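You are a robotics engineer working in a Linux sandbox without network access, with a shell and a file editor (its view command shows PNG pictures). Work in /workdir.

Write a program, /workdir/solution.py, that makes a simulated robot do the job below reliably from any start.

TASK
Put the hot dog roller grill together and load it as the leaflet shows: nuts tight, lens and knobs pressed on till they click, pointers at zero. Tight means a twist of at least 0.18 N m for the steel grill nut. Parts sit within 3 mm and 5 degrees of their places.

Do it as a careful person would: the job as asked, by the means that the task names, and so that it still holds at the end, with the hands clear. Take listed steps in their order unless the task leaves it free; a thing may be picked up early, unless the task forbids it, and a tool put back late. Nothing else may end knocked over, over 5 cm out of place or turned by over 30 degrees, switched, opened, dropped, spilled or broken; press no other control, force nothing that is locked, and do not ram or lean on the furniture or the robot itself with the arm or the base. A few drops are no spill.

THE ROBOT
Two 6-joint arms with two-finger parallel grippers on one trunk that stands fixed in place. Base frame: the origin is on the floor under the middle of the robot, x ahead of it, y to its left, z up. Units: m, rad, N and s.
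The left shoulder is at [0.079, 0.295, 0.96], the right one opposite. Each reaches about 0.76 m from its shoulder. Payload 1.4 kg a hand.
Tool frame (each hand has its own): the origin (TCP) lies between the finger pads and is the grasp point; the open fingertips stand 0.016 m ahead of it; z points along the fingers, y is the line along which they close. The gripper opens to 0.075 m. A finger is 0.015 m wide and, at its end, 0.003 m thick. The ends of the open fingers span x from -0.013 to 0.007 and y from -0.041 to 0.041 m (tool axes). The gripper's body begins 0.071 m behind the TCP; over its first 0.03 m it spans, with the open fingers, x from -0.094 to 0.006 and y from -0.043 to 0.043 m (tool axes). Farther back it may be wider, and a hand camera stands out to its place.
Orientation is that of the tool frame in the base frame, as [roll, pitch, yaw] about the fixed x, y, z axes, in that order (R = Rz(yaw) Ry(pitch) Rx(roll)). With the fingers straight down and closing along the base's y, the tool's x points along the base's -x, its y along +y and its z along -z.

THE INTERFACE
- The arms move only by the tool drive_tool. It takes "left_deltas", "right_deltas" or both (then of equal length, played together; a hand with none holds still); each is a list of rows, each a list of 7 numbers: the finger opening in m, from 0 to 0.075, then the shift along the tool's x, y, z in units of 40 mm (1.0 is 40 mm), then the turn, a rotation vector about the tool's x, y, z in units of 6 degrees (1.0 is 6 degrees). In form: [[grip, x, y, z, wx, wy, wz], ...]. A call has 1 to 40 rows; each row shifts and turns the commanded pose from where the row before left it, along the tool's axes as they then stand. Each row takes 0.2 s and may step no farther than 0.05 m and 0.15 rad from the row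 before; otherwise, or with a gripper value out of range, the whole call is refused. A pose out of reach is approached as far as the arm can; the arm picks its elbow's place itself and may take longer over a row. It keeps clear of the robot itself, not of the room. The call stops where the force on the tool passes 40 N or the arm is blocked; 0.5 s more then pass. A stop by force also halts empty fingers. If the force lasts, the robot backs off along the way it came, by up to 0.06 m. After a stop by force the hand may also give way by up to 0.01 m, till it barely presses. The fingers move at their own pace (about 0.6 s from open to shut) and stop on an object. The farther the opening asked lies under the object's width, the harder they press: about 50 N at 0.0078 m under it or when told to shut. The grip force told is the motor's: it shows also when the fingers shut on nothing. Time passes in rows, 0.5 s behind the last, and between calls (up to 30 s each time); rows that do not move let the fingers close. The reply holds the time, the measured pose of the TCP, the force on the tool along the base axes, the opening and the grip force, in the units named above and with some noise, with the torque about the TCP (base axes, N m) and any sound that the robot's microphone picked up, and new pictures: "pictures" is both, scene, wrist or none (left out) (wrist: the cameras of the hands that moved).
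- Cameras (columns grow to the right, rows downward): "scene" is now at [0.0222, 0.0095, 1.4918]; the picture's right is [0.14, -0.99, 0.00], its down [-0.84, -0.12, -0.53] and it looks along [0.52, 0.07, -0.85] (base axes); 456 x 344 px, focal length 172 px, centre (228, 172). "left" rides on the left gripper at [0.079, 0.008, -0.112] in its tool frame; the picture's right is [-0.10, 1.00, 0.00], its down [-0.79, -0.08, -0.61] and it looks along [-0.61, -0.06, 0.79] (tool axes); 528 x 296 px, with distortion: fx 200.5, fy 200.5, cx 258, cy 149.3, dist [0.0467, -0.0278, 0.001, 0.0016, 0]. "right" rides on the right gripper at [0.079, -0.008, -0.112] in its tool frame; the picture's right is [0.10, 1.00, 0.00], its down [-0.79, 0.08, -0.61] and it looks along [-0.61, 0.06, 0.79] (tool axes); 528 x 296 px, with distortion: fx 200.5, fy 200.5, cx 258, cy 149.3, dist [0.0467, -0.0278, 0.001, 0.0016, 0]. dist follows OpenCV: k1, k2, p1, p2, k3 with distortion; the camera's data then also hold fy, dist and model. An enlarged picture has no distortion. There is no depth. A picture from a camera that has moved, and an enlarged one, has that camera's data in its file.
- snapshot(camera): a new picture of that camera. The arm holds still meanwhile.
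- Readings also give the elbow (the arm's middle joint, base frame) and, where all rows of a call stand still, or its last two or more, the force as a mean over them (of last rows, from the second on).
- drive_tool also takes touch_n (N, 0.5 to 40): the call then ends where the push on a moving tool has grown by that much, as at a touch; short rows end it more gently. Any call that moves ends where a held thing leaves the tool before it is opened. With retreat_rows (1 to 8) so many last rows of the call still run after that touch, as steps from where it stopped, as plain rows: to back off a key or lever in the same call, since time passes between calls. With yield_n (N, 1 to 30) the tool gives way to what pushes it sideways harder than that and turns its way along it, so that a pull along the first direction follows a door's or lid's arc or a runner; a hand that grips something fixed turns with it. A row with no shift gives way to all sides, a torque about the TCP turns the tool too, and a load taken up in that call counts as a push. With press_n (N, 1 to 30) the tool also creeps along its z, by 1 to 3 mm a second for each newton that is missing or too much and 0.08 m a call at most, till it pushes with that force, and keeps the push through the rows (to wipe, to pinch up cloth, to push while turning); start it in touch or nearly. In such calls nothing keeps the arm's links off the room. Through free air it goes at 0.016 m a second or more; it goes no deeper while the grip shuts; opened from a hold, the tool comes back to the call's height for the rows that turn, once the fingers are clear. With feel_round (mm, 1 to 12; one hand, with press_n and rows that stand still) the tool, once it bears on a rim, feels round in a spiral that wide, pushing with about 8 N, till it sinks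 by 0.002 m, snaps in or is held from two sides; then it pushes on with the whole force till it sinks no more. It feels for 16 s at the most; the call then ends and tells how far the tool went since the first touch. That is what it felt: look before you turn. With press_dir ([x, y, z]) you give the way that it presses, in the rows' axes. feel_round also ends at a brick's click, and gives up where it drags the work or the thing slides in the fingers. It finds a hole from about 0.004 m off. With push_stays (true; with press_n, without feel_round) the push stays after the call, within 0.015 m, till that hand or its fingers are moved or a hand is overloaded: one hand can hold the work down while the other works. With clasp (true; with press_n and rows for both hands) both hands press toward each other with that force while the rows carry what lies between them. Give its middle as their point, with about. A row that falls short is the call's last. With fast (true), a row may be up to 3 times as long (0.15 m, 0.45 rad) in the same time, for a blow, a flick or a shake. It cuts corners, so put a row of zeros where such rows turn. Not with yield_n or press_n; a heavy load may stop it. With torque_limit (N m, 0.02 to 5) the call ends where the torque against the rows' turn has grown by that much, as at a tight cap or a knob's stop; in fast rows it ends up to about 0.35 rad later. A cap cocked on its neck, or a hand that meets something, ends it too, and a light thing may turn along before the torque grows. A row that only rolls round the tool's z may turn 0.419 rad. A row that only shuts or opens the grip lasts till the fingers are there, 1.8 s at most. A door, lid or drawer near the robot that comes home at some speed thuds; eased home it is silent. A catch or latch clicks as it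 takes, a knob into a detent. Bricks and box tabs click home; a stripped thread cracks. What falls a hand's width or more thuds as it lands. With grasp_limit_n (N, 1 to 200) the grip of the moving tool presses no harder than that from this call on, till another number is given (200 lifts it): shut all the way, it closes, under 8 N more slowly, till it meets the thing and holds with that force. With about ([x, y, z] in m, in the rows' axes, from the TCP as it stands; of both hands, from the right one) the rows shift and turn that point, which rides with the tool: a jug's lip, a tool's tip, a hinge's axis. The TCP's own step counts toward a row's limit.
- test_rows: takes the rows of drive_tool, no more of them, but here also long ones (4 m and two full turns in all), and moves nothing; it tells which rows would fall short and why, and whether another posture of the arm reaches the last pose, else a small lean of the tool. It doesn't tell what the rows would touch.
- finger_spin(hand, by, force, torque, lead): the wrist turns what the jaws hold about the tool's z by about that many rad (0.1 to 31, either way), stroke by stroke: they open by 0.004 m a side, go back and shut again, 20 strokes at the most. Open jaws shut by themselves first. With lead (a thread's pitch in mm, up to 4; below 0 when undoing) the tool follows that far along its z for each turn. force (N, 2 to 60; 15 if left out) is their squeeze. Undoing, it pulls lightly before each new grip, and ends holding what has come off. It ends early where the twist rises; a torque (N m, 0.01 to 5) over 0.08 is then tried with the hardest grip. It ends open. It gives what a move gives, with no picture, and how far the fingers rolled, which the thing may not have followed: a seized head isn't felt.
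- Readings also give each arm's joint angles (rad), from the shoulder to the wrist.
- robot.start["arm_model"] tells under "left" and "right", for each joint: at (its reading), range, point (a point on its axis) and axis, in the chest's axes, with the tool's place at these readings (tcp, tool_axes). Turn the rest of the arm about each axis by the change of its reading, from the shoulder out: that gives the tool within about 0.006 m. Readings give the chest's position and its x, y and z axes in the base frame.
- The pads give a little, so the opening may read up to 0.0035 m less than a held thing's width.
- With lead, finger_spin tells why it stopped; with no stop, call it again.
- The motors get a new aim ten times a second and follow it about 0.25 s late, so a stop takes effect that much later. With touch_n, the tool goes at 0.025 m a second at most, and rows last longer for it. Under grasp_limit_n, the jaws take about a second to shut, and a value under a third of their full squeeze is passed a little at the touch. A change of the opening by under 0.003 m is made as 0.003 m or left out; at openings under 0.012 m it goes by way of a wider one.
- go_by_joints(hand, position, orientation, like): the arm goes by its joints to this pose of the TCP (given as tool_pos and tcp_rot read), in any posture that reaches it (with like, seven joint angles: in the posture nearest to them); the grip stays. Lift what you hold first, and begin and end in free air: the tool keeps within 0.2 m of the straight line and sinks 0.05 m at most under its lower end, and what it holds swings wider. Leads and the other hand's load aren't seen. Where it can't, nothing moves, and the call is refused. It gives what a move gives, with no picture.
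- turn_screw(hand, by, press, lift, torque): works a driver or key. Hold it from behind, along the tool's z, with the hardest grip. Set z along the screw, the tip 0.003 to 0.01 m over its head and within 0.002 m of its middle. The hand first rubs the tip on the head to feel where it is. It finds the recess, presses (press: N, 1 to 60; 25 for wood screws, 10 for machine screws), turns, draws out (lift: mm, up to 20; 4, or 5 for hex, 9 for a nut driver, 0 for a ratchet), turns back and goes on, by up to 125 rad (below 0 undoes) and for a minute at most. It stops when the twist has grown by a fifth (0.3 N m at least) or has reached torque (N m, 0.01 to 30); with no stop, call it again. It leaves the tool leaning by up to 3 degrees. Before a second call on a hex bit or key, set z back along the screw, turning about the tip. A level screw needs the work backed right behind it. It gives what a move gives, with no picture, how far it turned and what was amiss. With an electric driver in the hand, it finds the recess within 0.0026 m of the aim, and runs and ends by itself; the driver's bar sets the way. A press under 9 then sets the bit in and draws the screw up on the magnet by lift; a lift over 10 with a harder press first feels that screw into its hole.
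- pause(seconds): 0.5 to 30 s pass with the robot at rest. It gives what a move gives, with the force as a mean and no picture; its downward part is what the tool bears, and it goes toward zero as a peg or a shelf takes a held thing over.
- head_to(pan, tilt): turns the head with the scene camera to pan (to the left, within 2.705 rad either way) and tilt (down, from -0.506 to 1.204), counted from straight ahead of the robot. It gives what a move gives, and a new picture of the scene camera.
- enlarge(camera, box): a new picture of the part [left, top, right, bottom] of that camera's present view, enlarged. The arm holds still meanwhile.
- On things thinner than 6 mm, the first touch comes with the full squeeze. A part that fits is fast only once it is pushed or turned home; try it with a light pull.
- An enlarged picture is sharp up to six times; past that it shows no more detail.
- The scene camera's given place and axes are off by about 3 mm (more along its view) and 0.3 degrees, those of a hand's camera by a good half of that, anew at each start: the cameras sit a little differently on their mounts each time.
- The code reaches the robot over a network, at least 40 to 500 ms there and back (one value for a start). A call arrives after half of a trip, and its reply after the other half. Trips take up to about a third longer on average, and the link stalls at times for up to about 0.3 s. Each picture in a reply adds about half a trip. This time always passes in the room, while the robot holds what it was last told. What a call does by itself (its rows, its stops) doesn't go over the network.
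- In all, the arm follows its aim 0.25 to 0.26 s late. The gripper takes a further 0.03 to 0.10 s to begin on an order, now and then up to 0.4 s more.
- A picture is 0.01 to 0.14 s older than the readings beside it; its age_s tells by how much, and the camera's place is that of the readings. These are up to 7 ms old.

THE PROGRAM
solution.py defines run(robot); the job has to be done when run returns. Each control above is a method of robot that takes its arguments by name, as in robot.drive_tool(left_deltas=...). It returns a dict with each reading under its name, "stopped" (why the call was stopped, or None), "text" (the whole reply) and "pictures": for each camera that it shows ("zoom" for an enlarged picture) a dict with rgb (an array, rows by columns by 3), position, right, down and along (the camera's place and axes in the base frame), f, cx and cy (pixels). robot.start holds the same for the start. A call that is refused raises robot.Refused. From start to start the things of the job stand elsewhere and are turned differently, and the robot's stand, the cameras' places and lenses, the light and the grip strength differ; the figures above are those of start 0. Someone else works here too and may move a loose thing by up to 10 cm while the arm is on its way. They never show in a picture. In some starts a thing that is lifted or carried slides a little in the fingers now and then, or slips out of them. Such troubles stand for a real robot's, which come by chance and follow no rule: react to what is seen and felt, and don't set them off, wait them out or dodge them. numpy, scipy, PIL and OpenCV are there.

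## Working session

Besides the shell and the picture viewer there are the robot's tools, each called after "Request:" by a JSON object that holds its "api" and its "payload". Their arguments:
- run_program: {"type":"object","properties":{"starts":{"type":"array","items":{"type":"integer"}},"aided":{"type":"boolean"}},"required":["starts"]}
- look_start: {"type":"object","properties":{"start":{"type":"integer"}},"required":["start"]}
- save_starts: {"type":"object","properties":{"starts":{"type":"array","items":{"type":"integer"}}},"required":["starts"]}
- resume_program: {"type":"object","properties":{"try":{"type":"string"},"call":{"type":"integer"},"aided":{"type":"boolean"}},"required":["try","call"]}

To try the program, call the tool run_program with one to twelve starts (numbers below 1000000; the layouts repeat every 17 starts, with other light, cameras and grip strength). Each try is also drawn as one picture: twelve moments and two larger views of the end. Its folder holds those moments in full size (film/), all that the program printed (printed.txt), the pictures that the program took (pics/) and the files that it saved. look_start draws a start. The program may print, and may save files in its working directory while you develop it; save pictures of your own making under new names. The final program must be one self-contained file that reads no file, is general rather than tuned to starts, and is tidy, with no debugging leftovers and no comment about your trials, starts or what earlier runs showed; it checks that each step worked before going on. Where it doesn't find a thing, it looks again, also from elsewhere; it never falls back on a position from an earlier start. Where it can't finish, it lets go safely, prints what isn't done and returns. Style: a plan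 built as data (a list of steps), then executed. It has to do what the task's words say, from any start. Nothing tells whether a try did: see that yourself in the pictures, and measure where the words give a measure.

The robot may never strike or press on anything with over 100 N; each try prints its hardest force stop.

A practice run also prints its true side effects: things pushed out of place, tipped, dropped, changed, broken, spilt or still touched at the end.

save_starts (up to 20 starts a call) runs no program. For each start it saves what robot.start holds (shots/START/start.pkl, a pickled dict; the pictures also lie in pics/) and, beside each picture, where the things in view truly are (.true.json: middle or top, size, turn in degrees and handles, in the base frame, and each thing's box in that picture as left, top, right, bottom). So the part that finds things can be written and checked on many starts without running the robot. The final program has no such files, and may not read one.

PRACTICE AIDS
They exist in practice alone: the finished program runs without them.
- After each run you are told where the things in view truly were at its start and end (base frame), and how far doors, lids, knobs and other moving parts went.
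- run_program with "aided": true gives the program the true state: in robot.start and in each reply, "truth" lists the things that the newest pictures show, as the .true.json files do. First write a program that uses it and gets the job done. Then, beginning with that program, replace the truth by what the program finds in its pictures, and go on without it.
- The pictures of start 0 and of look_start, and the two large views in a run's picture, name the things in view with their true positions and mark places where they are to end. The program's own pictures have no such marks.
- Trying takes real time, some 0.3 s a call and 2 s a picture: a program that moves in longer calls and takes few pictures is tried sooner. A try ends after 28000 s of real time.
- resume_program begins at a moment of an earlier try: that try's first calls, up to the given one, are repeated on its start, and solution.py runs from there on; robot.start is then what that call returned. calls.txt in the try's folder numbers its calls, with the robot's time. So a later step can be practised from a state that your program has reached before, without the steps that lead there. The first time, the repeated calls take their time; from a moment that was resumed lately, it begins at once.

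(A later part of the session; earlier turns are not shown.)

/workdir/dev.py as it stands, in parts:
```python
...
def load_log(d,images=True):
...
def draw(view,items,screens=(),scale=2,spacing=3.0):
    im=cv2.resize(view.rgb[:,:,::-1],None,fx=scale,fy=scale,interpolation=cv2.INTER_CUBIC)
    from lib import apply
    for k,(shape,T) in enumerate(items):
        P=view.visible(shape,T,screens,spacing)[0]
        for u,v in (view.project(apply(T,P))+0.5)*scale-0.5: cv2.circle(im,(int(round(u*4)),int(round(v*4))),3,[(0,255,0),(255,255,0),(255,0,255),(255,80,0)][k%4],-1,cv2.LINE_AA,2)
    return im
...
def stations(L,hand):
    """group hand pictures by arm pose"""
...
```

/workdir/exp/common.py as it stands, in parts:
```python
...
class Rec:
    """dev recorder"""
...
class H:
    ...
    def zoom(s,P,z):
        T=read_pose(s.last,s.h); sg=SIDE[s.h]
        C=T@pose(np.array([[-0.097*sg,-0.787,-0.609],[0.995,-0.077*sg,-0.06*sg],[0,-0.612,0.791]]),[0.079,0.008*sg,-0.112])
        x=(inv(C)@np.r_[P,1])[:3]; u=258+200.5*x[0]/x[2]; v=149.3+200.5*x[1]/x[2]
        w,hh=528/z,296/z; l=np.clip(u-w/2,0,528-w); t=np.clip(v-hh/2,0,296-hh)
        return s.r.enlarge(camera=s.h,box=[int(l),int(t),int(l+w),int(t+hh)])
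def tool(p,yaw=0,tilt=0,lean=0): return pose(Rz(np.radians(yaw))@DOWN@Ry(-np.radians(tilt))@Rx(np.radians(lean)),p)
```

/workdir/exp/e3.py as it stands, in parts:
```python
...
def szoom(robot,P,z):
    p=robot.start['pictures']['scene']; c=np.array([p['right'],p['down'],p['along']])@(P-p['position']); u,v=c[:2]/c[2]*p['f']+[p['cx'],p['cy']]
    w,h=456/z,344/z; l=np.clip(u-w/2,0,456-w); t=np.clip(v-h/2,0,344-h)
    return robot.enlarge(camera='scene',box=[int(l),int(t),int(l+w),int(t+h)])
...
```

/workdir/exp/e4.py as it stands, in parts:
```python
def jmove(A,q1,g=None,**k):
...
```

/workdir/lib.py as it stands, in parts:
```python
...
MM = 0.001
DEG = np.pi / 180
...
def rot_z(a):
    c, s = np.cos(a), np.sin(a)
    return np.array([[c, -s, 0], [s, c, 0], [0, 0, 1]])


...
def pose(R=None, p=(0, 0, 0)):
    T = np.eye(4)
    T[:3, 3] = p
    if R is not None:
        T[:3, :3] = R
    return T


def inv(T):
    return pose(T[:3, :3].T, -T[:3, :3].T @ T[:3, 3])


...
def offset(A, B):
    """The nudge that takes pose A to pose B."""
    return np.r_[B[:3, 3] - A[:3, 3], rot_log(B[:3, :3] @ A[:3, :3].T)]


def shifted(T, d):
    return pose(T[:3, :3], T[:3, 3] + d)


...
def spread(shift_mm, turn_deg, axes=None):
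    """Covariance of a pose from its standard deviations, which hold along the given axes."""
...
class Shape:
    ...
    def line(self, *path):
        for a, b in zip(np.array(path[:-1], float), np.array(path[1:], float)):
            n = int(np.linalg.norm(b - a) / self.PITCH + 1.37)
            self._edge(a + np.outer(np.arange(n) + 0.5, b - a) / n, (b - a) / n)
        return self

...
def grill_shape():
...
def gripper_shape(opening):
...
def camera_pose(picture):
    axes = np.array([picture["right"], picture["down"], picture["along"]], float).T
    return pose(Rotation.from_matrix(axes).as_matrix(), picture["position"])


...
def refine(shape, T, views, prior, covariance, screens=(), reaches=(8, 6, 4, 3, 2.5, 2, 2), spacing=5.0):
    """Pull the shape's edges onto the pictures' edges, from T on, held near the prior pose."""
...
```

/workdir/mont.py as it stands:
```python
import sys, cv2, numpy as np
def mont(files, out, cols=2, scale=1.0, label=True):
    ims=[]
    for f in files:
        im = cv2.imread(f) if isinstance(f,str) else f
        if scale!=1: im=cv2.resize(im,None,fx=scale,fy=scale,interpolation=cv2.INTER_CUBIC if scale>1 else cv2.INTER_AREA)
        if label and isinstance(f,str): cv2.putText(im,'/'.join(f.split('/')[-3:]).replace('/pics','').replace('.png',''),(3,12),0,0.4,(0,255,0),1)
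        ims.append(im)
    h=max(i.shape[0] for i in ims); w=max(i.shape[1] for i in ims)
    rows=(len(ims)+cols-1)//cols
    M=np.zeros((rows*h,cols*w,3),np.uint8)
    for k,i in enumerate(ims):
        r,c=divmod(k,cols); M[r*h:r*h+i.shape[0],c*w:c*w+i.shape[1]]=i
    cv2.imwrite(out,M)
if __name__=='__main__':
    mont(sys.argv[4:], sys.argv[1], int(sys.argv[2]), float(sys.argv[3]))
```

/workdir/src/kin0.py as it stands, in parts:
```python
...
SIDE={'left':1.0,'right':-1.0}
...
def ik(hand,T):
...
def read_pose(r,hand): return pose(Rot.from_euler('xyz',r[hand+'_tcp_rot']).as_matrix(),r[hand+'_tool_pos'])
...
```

```bash
cd /workdir; cat > t1.py <<'EOF'
from dev import *
from lib import *
sys.path.insert(0,'src'); import kin0
for s in (0,1,2,3,5,15):
    st=pickle.load(open(f'shots/{s}/start.pkl','rb'))
    for h in ('left','right'):
        p=st['pictures'][h]; C=inv(kin0.read_pose(st,h))@camera_pose(p)
        g=p['rgb'].astype(float).max(2)
        print(s,h,(C[:3,3]*1000).round(1),np.degrees(Rotation.from_matrix(C[:3,:3]).as_euler('xyz')).round(2),p['f'],p['cx'],p['cy'],p['dist'][:2])
D=pickle.load(open('armerr.pkl','rb')); S=grill_shape(); G=pose(None,(.57,.015,.74))
sts=stations(load_log('/workdir/runs/007_start0'),'right')[1:]
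X=[];Y=[]
for st in sts: C=st['views'][0].camera; X.append(np.c_[st['tool'][:3,:3],np.eye(3)]); Y.append(C[:3,3]-st['tool'][:3,3])
X=np.concatenate(X); Y=np.concatenate(Y); x=np.linalg.lstsq(X,Y,rcond=None)[0]; print('tool, world offsets',x*1000,(Y-X@x).std()*1000)
print(np.array([np.degrees(Rotation.from_matrix((inv(st['tool'])@st['views'][0].camera)[:3,:3]).as_euler('xyz')) for st in sts[:6]]))
ims=[]
for i in (10,11):
    st=sts[i]; T=st['tool']; sc=[(gripper_shape(st['open']),T,2.5*MM)]
    for j in (10,11):
        T0=T@inv(D[0,'right'][j]['Tt']@inv(D[0,'right'][j]['T'])@T)@G
        f=refine(S,T0,st['views'],T0,spread(30,20),sc,(2,)*12); print(i,j,f.share,offset(G,f.T)*[1e3,1e3,1e3,57,57,57])
        if i==11: ims.append(draw(st['views'][0],[(S,f.T)],sc,4,4)[0:800,600:1550])
mont(ims,'v/a.png')
EOF
python3 t1.py
```

```text
0 left [  79.4    8.  -112.7] [-37.74   0.04  95.56] 200.5 258.0 149.3 [ 0.0467 -0.0278]
0 right [  79.7   -7.1 -112.3] [-37.72   0.12  84.38] 200.5 258.0 149.3 [ 0.0467 -0.0278]
1 left [  79.4    7.7 -112.2] [-37.74   0.02  95.45] 200.5 258.0 149.3 [ 0.0467 -0.0278]
1 right [  79.2   -7.  -112.3] [-37.68   0.06  84.35] 200.5 258.0 149.3 [ 0.0467 -0.0278]
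2 left [  79.3    8.5 -112.3] [-37.85  -0.01  95.68] 200.5 258.0 149.3 [ 0.0467 -0.0278]
2 right [  78.2   -7.4 -111.8] [-37.86   0.    84.41] 200.5 258.0 149.3 [ 0.0467 -0.0278]
3 left [  78.4    7.4 -112.4] [-37.75   0.05  95.61] 200.5 258.0 149.3 [ 0.0467 -0.0278]
3 right [  79.5   -8.2 -112.6] [-37.73  -0.02  84.49] 200.5 258.0 149.3 [ 0.0467 -0.0278]
5 left [  78.9    7.5 -112.3] [-37.77  -0.01  95.51] 200.5 258.0 149.3 [ 0.0467 -0.0278]
5 right [  79.8   -8.1 -112.7] [-37.72   0.02  84.3 ] 200.5 258.0 149.3 [ 0.0467 -0.0278]
15 left [  78.5    7.8 -112.6] [-37.79  -0.03  95.7 ] 200.5 258.0 149.3 [ 0.0467 -0.0278]
15 right [  78.8   -8.8 -111.9] [-37.83  -0.05  84.44] 200.5 258.0 149.3 [ 0.0467 -0.0278]
tool, world offsets [  79.0171   -7.7633 -112.476    -0.5088    0.8374   -0.2392] 0.14564682119745292
[[-37.6975   0.0831  84.3866]
 [-37.7213   0.0158  84.4384]
 [-37.7207   0.0851  84.4283]
 [-37.7291   0.0389  84.3944]
 [-37.7874   0.0501  84.4336]
 [-37.8732   0.0469  84.4264]]
10 10 0.6760018213780212 [ 9.64   15.1546 12.9296  2.3181 -1.9454 -1.3942]
10 11 0.6752036570886365 [10.5694 15.0298 13.9718  2.5375 -2.7219 -1.7076]
11 10 0.6803644698402919 [10.1681 16.2018 12.7934  2.2194 -2.1073 -1.1109]
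11 11 0.6706638749821846 [10.5677 15.8711 14.6461  2.5627 -2.8848 -1.5126]
```

View /workdir/v/a.png

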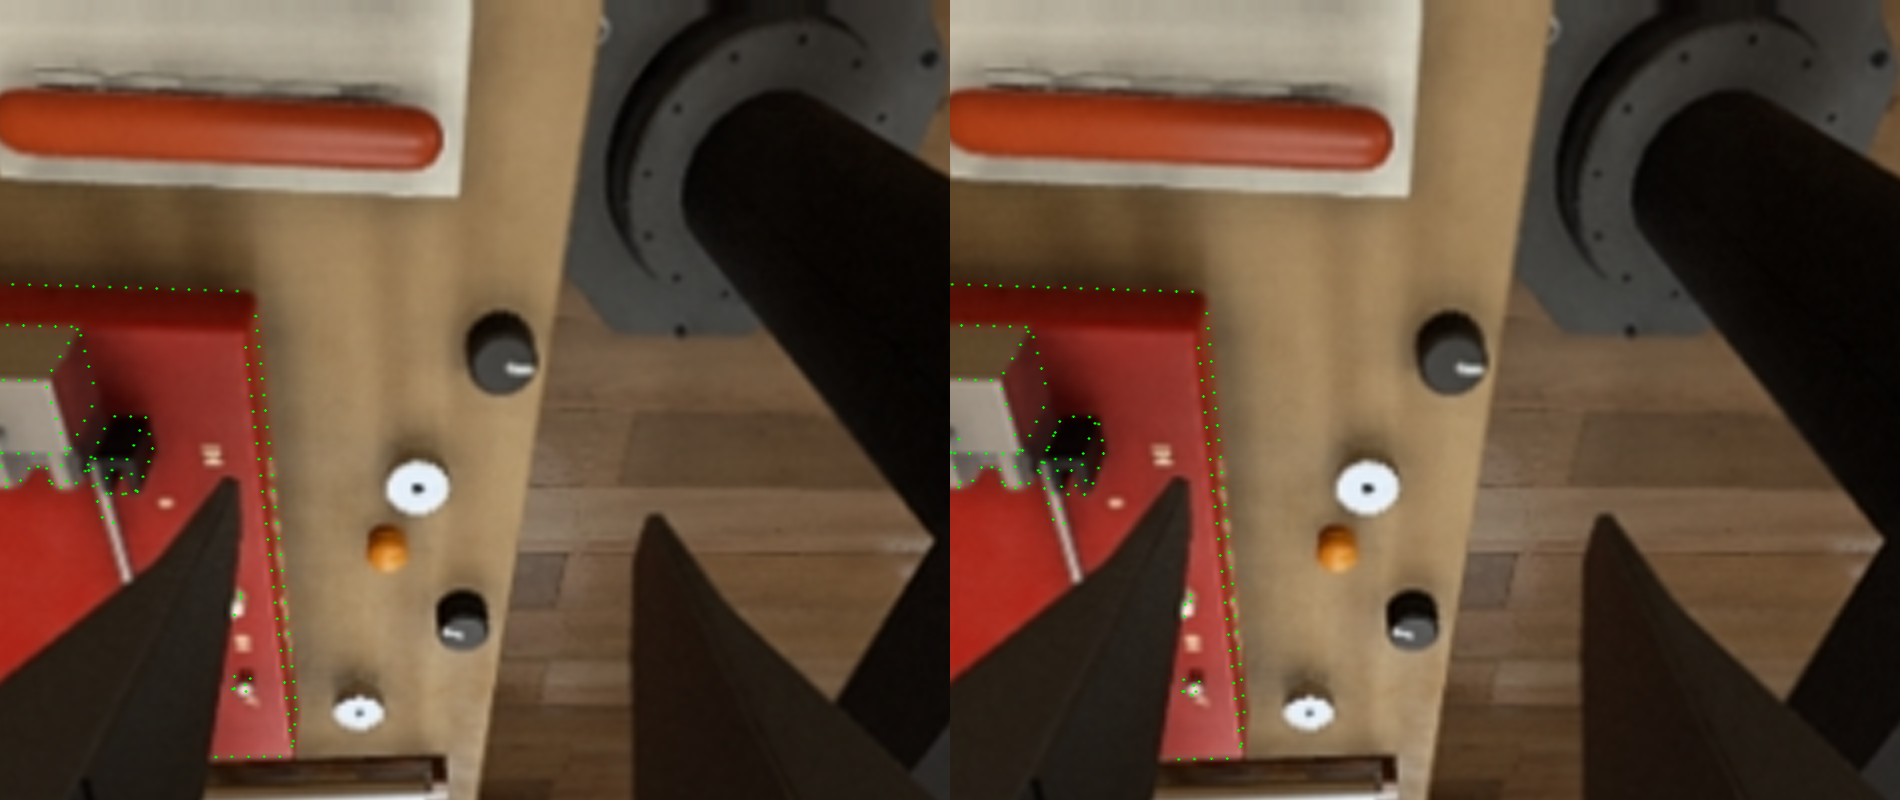

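```bash
cd /workdir; cat > t1.py <<'EOF'
from dev import *
from lib import *
ims=[]
for s in range(17):
    st=pickle.load(open(f'shots/{s}/start.pkl','rb')); g=st['pictures']['left']['rgb'][:,:,::-1]
    im=np.concatenate([cv2.resize(g[112:142,u:u+26],None,fx=7,fy=7,interpolation=cv2.INTER_CUBIC) for u in (192,298)],1)
    for y in (8*7,15*7): cv2.line(im,(0,y),(999,y),(0,255,0))
    for x in (13*7,26*7+11*7): cv2.line(im,(x,0),(x,999),(0,255,0))
    ims.append(im)
mont(ims[:15],'v/a.png',5)
EOF
python3 t1.py
```

```text
(no output)
```

View /workdir/v/a.png

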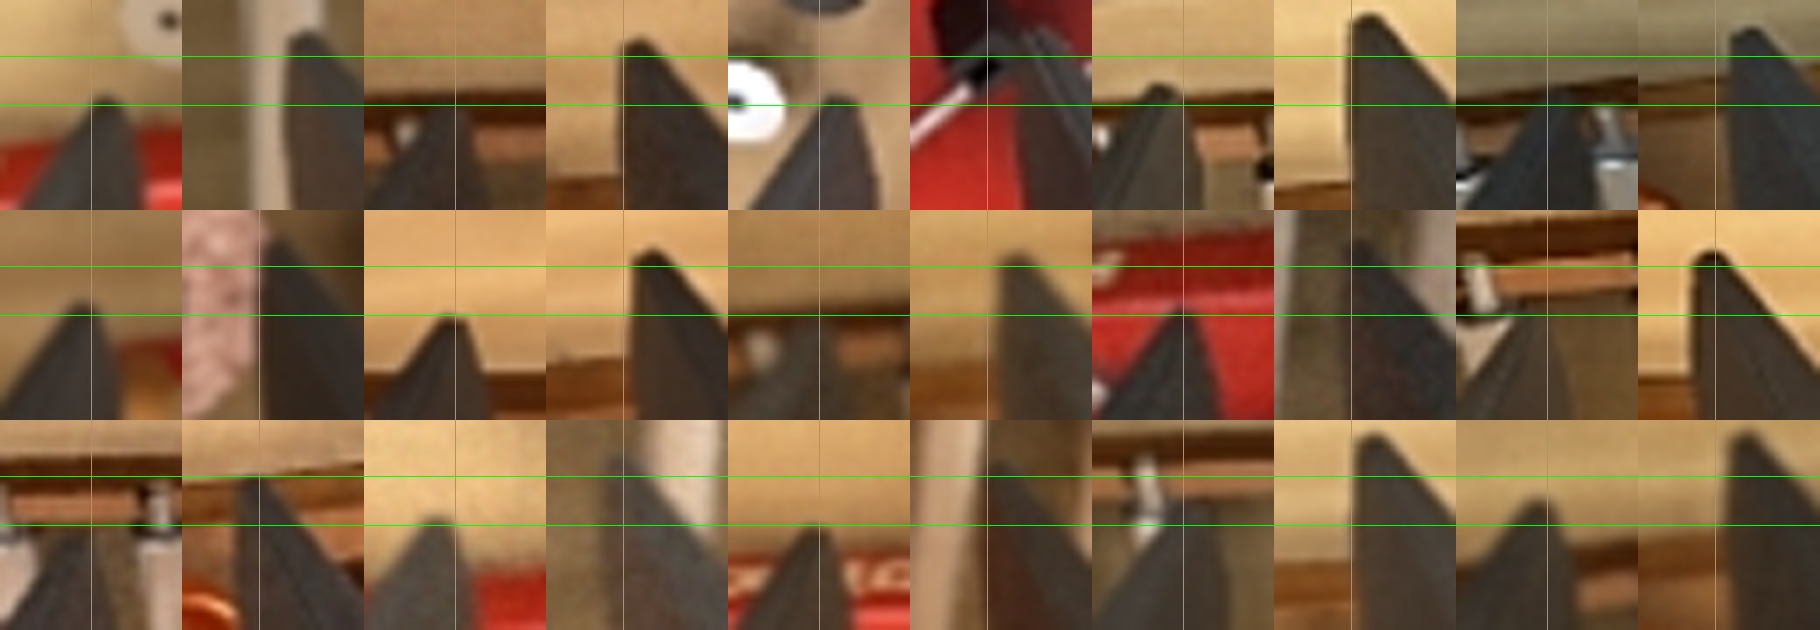

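```bash
cd /workdir; sed -n '/^def jmove/,/A.cmd=T$/p' exp/e4.py >> exp/common.py; sed -n '/^def szoom/,/return robot/p' exp/e3.py >> exp/common.py; cat > exp/e5.py <<'EOF'
def run(robot):
    robot=Rec(robot); arms={h:H(robot,h) for h in SIDE}; L,R=arms['left'],arms['right']
    tr=lambda n:[np.array(t['centre']) for t in robot.start['truth'] if t['name']==n]
    park=np.array([-1.0,-0.3,2.0,1.4,1.57,0])
    for h,A in arms.items():
        jmove(A,ik(h,tool([.36,.3*SIDE[h],1.0]))); A.zoom(A.cmd[:3,3]+[0,0,.01],2); jmove(A,park)
    robot.snapshot(camera='scene')
    for P in ([.57,.015,.8],[.40,.03,.75],[.47,.33,.75],[.7,.33,.75],[.47,-.28,.76],[.72,-.32,.75]): szoom(robot,np.array(P),4.5)
    def look(A,P,back,up,yaw,tilt,zs,lean=0):
        T=tool(P+rot_z(yaw*DEG)@[-back,0,up],yaw,tilt,lean); q=ik(A.h,T)
        if q is None: print('noik',P,yaw,tilt); return
        qa=ik(A.h,shifted(A.cmd,[-.03,0,.06])); qb=ik(A.h,shifted(T,[-.03,0,.06]))
        if qa is not None and A.cmd[2,3]<.9: jmove(A,qa)
        if qb is not None: jmove(A,qb)
        jmove(A,q)
        for z in zs: A.zoom(P,z)
    k,n=tr('grill knob')[0],tr('steel grill nut')[0]
    look(L,np.array([.47,.3,.76]),0,.12,0,15,[1.5]); look(L,np.array([.40,.3,.76]),0,.07,0,25,[3]); look(L,np.array([.47,.33,.76]),0,.08,-60,15,[1.5])
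    look(L,n,.01,.06,0,35,[4]); look(L,k,.01,.06,0,35,[4,1.6]); look(L,np.array([.40,0,.75]),.01,.06,-20,30,[2,4]); look(L,np.array([.40,0,.75]),.0,.09,-20,5,[2,4])
    c=min(tr('axle cover'),key=lambda c:c[0]); look(L,c,.06,.08,0,30,[2]); look(L,c,.06,.13,20,28,[2])
    jmove(L,ik('left',tool([.36,.3,1.0]))); jmove(L,park); jmove(R,ik('right',tool([.36,-.3,1.0])))
    g=tr('splash guard')[0]; w=tr('smoked wiener')[1]; p=tr('black drip pan')[0]
    look(R,w,0,.1,0,15,[1.7]); look(R,w,0,.08,-50,10,[1.7]); look(R,g,.05,.1,0,15,[2]); look(R,g,.04,.10,-60,10,[1.7]); look(R,g,.02,.12,50,10,[1.7])
    look(R,p,.10,.10,0,35,[1.7]); look(R,p,.08,.07,-15,40,[1.7,4])
EOF
cat src/kin0.py lib.py exp/common.py exp/e5.py > solution.py
```

```text
(no output)
```

Request:
{"api": "run_program", "payload": {"starts": [4,9,16], "aided": true}}

```text
start 4: the program ran to its end; ended at 106 s after 81 calls; force stops 0; side effects: none; picture: runs/008_start4/film.png
truly, at the start (base frame, m): roller grill middle [0.569, -0.035, 0.795], turned -90.0 degrees; black drip pan middle [0.674, -0.335, 0.748], turned 98.0 degrees; grill roller middle [0.494, 0.4, 0.76], turned 0.0 degrees; grill roller middle [0.494, 0.35, 0.76], turned 0.0 degrees; grill roller middle [0.495, 0.3, 0.76], turned 0.0 degrees; grill roller middle [0.495, 0.25, 0.76], turned 0.0 degrees; grill roller middle [0.495, 0.198, 0.76], turned 0.0 degrees; axle cover middle [0.638, 0.28, 0.746], turned 0.0 degrees; axle cover middle [0.731, 0.283, 0.746], turned 1.0 degrees; splash guard middle [0.474, -0.455, 0.782], turned 2.0 degrees; smoked wiener middle [0.452, -0.216, 0.756], turned 1.0 degrees; smoked wiener middle [0.453, -0.266, 0.756], turned 1.0 degrees; smoked wiener middle [0.454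, -0.319, 0.756], turned 1.0 degrees; smoked wiener middle [0.455, -0.366, 0.756], turned 1.0 degrees; steel grill nut middle [0.437, 0.143, 0.749], turned -72.0 degrees; grill knob middle [0.404, 0.063, 0.751], turned -59.0 degrees
truly, at the end (base frame, m): roller grill middle [0.569, -0.035, 0.795], turned -90.0 degrees; black drip pan middle [0.674, -0.335, 0.748], turned 98.0 degrees; grill roller middle [0.494, 0.4, 0.76], turned 0.0 degrees; grill roller middle [0.494, 0.35, 0.76], turned 0.0 degrees; grill roller middle [0.495, 0.3, 0.76], turned 0.0 degrees; grill roller middle [0.495, 0.25, 0.76], turned 0.0 degrees; grill roller middle [0.495, 0.198, 0.76], turned 0.0 degrees; axle cover middle [0.638, 0.28, 0.746], turned 0.0 degrees; axle cover middle [0.731, 0.283, 0.746], turned 1.0 degrees; splash guard middle [0.474, -0.455, 0.782], turned 2.0 degrees; smoked wiener middle [0.452, -0.216, 0.756], turned 1.0 degrees; smoked wiener middle [0.453, -0.266, 0.756], turned 1.0 degrees; smoked wiener middle [0.454, -0.319, 0.756], turned 1.0 degrees; smoked wiener middle [0.455, -0.366, 0.756], turned 1.0 degrees; steel grill nut middle [0.437, 0.143, 0.749], turned -72.0 degrees; grill knob middle [0.404, 0.063, 0.751], turned -59.0 degrees

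start 9: the program ran to its end; ended at 96 s after 81 calls; force stops 0; side effects: none; picture: runs/008_start9/film.png
truly, at the start (base frame, m): roller grill middle [0.57, 0.015, 0.795], turned -90.0 degrees; black drip pan middle [0.688, -0.305, 0.748], turned 115.0 degrees; grill roller middle [0.461, 0.446, 0.76], turned 5.0 degrees; grill roller middle [0.465, 0.396, 0.76], turned 5.0 degrees; grill roller middle [0.469, 0.346, 0.76], turned 5.0 degrees; grill roller middle [0.473, 0.296, 0.76], turned 5.0 degrees; grill roller middle [0.478, 0.245, 0.76], turned 5.0 degrees; axle cover middle [0.627, 0.304, 0.746], turned -8.0 degrees; axle cover middle [0.731, 0.368, 0.746], turned -157.0 degrees; splash guard middle [0.456, -0.412, 0.782], turned 5.0 degrees; smoked wiener middle [0.462, -0.178, 0.756], turned 1.0 degrees; smoked wiener middle [0.463, -0.228, 0.756], turned 1.0 degrees; smoked wiener middle [0.464, -0.281, 0.756], turned 1.0 degrees; smoked wiener middle [0.465, -0.328, 0.756], turned 1.0 degrees; steel grill nut middle [0.37, 0.183, 0.749], turned 134.0 degrees; grill knob middle [0.392, 0.096, 0.751], turned -63.0 degrees
truly, at the end (base frame, m): roller grill middle [0.57, 0.015, 0.795], turned -90.0 degrees; black drip pan middle [0.688, -0.305, 0.748], turned 115.0 degrees; grill roller middle [0.461, 0.446, 0.76], turned 5.0 degrees; grill roller middle [0.465, 0.396, 0.76], turned 5.0 degrees; grill roller middle [0.469, 0.346, 0.76], turned 5.0 degrees; grill roller middle [0.473, 0.296, 0.76], turned 5.0 degrees; grill roller middle [0.478, 0.245, 0.76], turned 5.0 degrees; axle cover middle [0.627, 0.304, 0.746], turned -8.0 degrees; axle cover middle [0.731, 0.368, 0.746], turned -157.0 degrees; splash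 guard middle [0.456, -0.412, 0.782], turned 5.0 degrees; smoked wiener middle [0.462, -0.178, 0.756], turned 1.0 degrees; smoked wiener middle [0.463, -0.228, 0.756], turned 1.0 degrees; smoked wiener middle [0.464, -0.281, 0.756], turned 1.0 degrees; smoked wiener middle [0.465, -0.328, 0.756], turned 1.0 degrees; steel grill nut middle [0.37, 0.183, 0.749], turned 134.0 degrees; grill knob middle [0.392, 0.096, 0.751], turned -63.0 degrees

start 16: the program ran to its end; ended at 87 s after 81 calls; force stops 0; side effects: none; picture: runs/008_start16/film.png
truly, at the start (base frame, m): roller grill middle [0.57, 0.015, 0.795], turned -90.0 degrees; black drip pan middle [0.732, -0.287, 0.748], turned 128.0 degrees; grill roller middle [0.495, 0.42, 0.76], turned -5.0 degrees; grill roller middle [0.491, 0.37, 0.76], turned -5.0 degrees; grill roller middle [0.487, 0.32, 0.76], turned -5.0 degrees; grill roller middle [0.483, 0.27, 0.76], turned -5.0 degrees; grill roller middle [0.479, 0.219, 0.76], turned -5.0 degrees; axle cover middle [0.642, 0.303, 0.746], turned 0.0 degrees; axle cover middle [0.738, 0.355, 0.746], turned -27.0 degrees; splash guard middle [0.492, -0.395, 0.782], turned -3.0 degrees; smoked wiener middle [0.468, -0.173, 0.756], turned 0.0 degrees; smoked wiener middle [0.468, -0.223, 0.756], turned 0.0 degrees; smoked wiener middle [0.468, -0.277, 0.756], turned 0.0 degrees; smoked wiener middle [0.468, -0.323, 0.756], turned 0.0 degrees; steel grill nut middle [0.406, 0.141, 0.749], turned -136.0 degrees; grill knob middle [0.427, 0.033, 0.751], turned -68.0 degrees
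truly, at the end (base frame, m): roller grill middle [0.57, 0.015, 0.795], turned -90.0 degrees; black drip pan middle [0.732, -0.287, 0.748], turned 128.0 degrees; grill roller middle [0.495, 0.42, 0.76], turned -5.0 degrees; grill roller middle [0.491, 0.37, 0.76], turned -5.0 degrees; grill roller middle [0.487, 0.32, 0.76], turned -5.0 degrees; grill roller middle [0.483, 0.27, 0.76], turned -5.0 degrees; grill roller middle [0.479, 0.219, 0.76], turned -5.0 degrees; axle cover middle [0.642, 0.303, 0.746], turned 0.0 degrees; axle cover middle [0.738, 0.355, 0.746], turned -27.0 degrees; splash guard middle [0.492, -0.395, 0.782], turned -3.0 degrees; smoked wiener middle [0.468, -0.173, 0.756], turned 0.0 degrees; smoked wiener middle [0.468, -0.223, 0.756], turned 0.0 degrees; smoked wiener middle [0.468, -0.277, 0.756], turned 0.0 degrees; smoked wiener middle [0.468, -0.323, 0.756], turned 0.0 degrees; steel grill nut middle [0.406, 0.141, 0.749], turned -136.0 degrees; grill knob middle [0.427, 0.033, 0.751], turned -68.0 degrees
```

```bash
cd /workdir; P=runs/008_start9/pics; python3 mont.py v/a.png 4 0.9 $(ls $P/*.png | sed -n '4p;6p;13,36p')
```

```text
(no output)
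```

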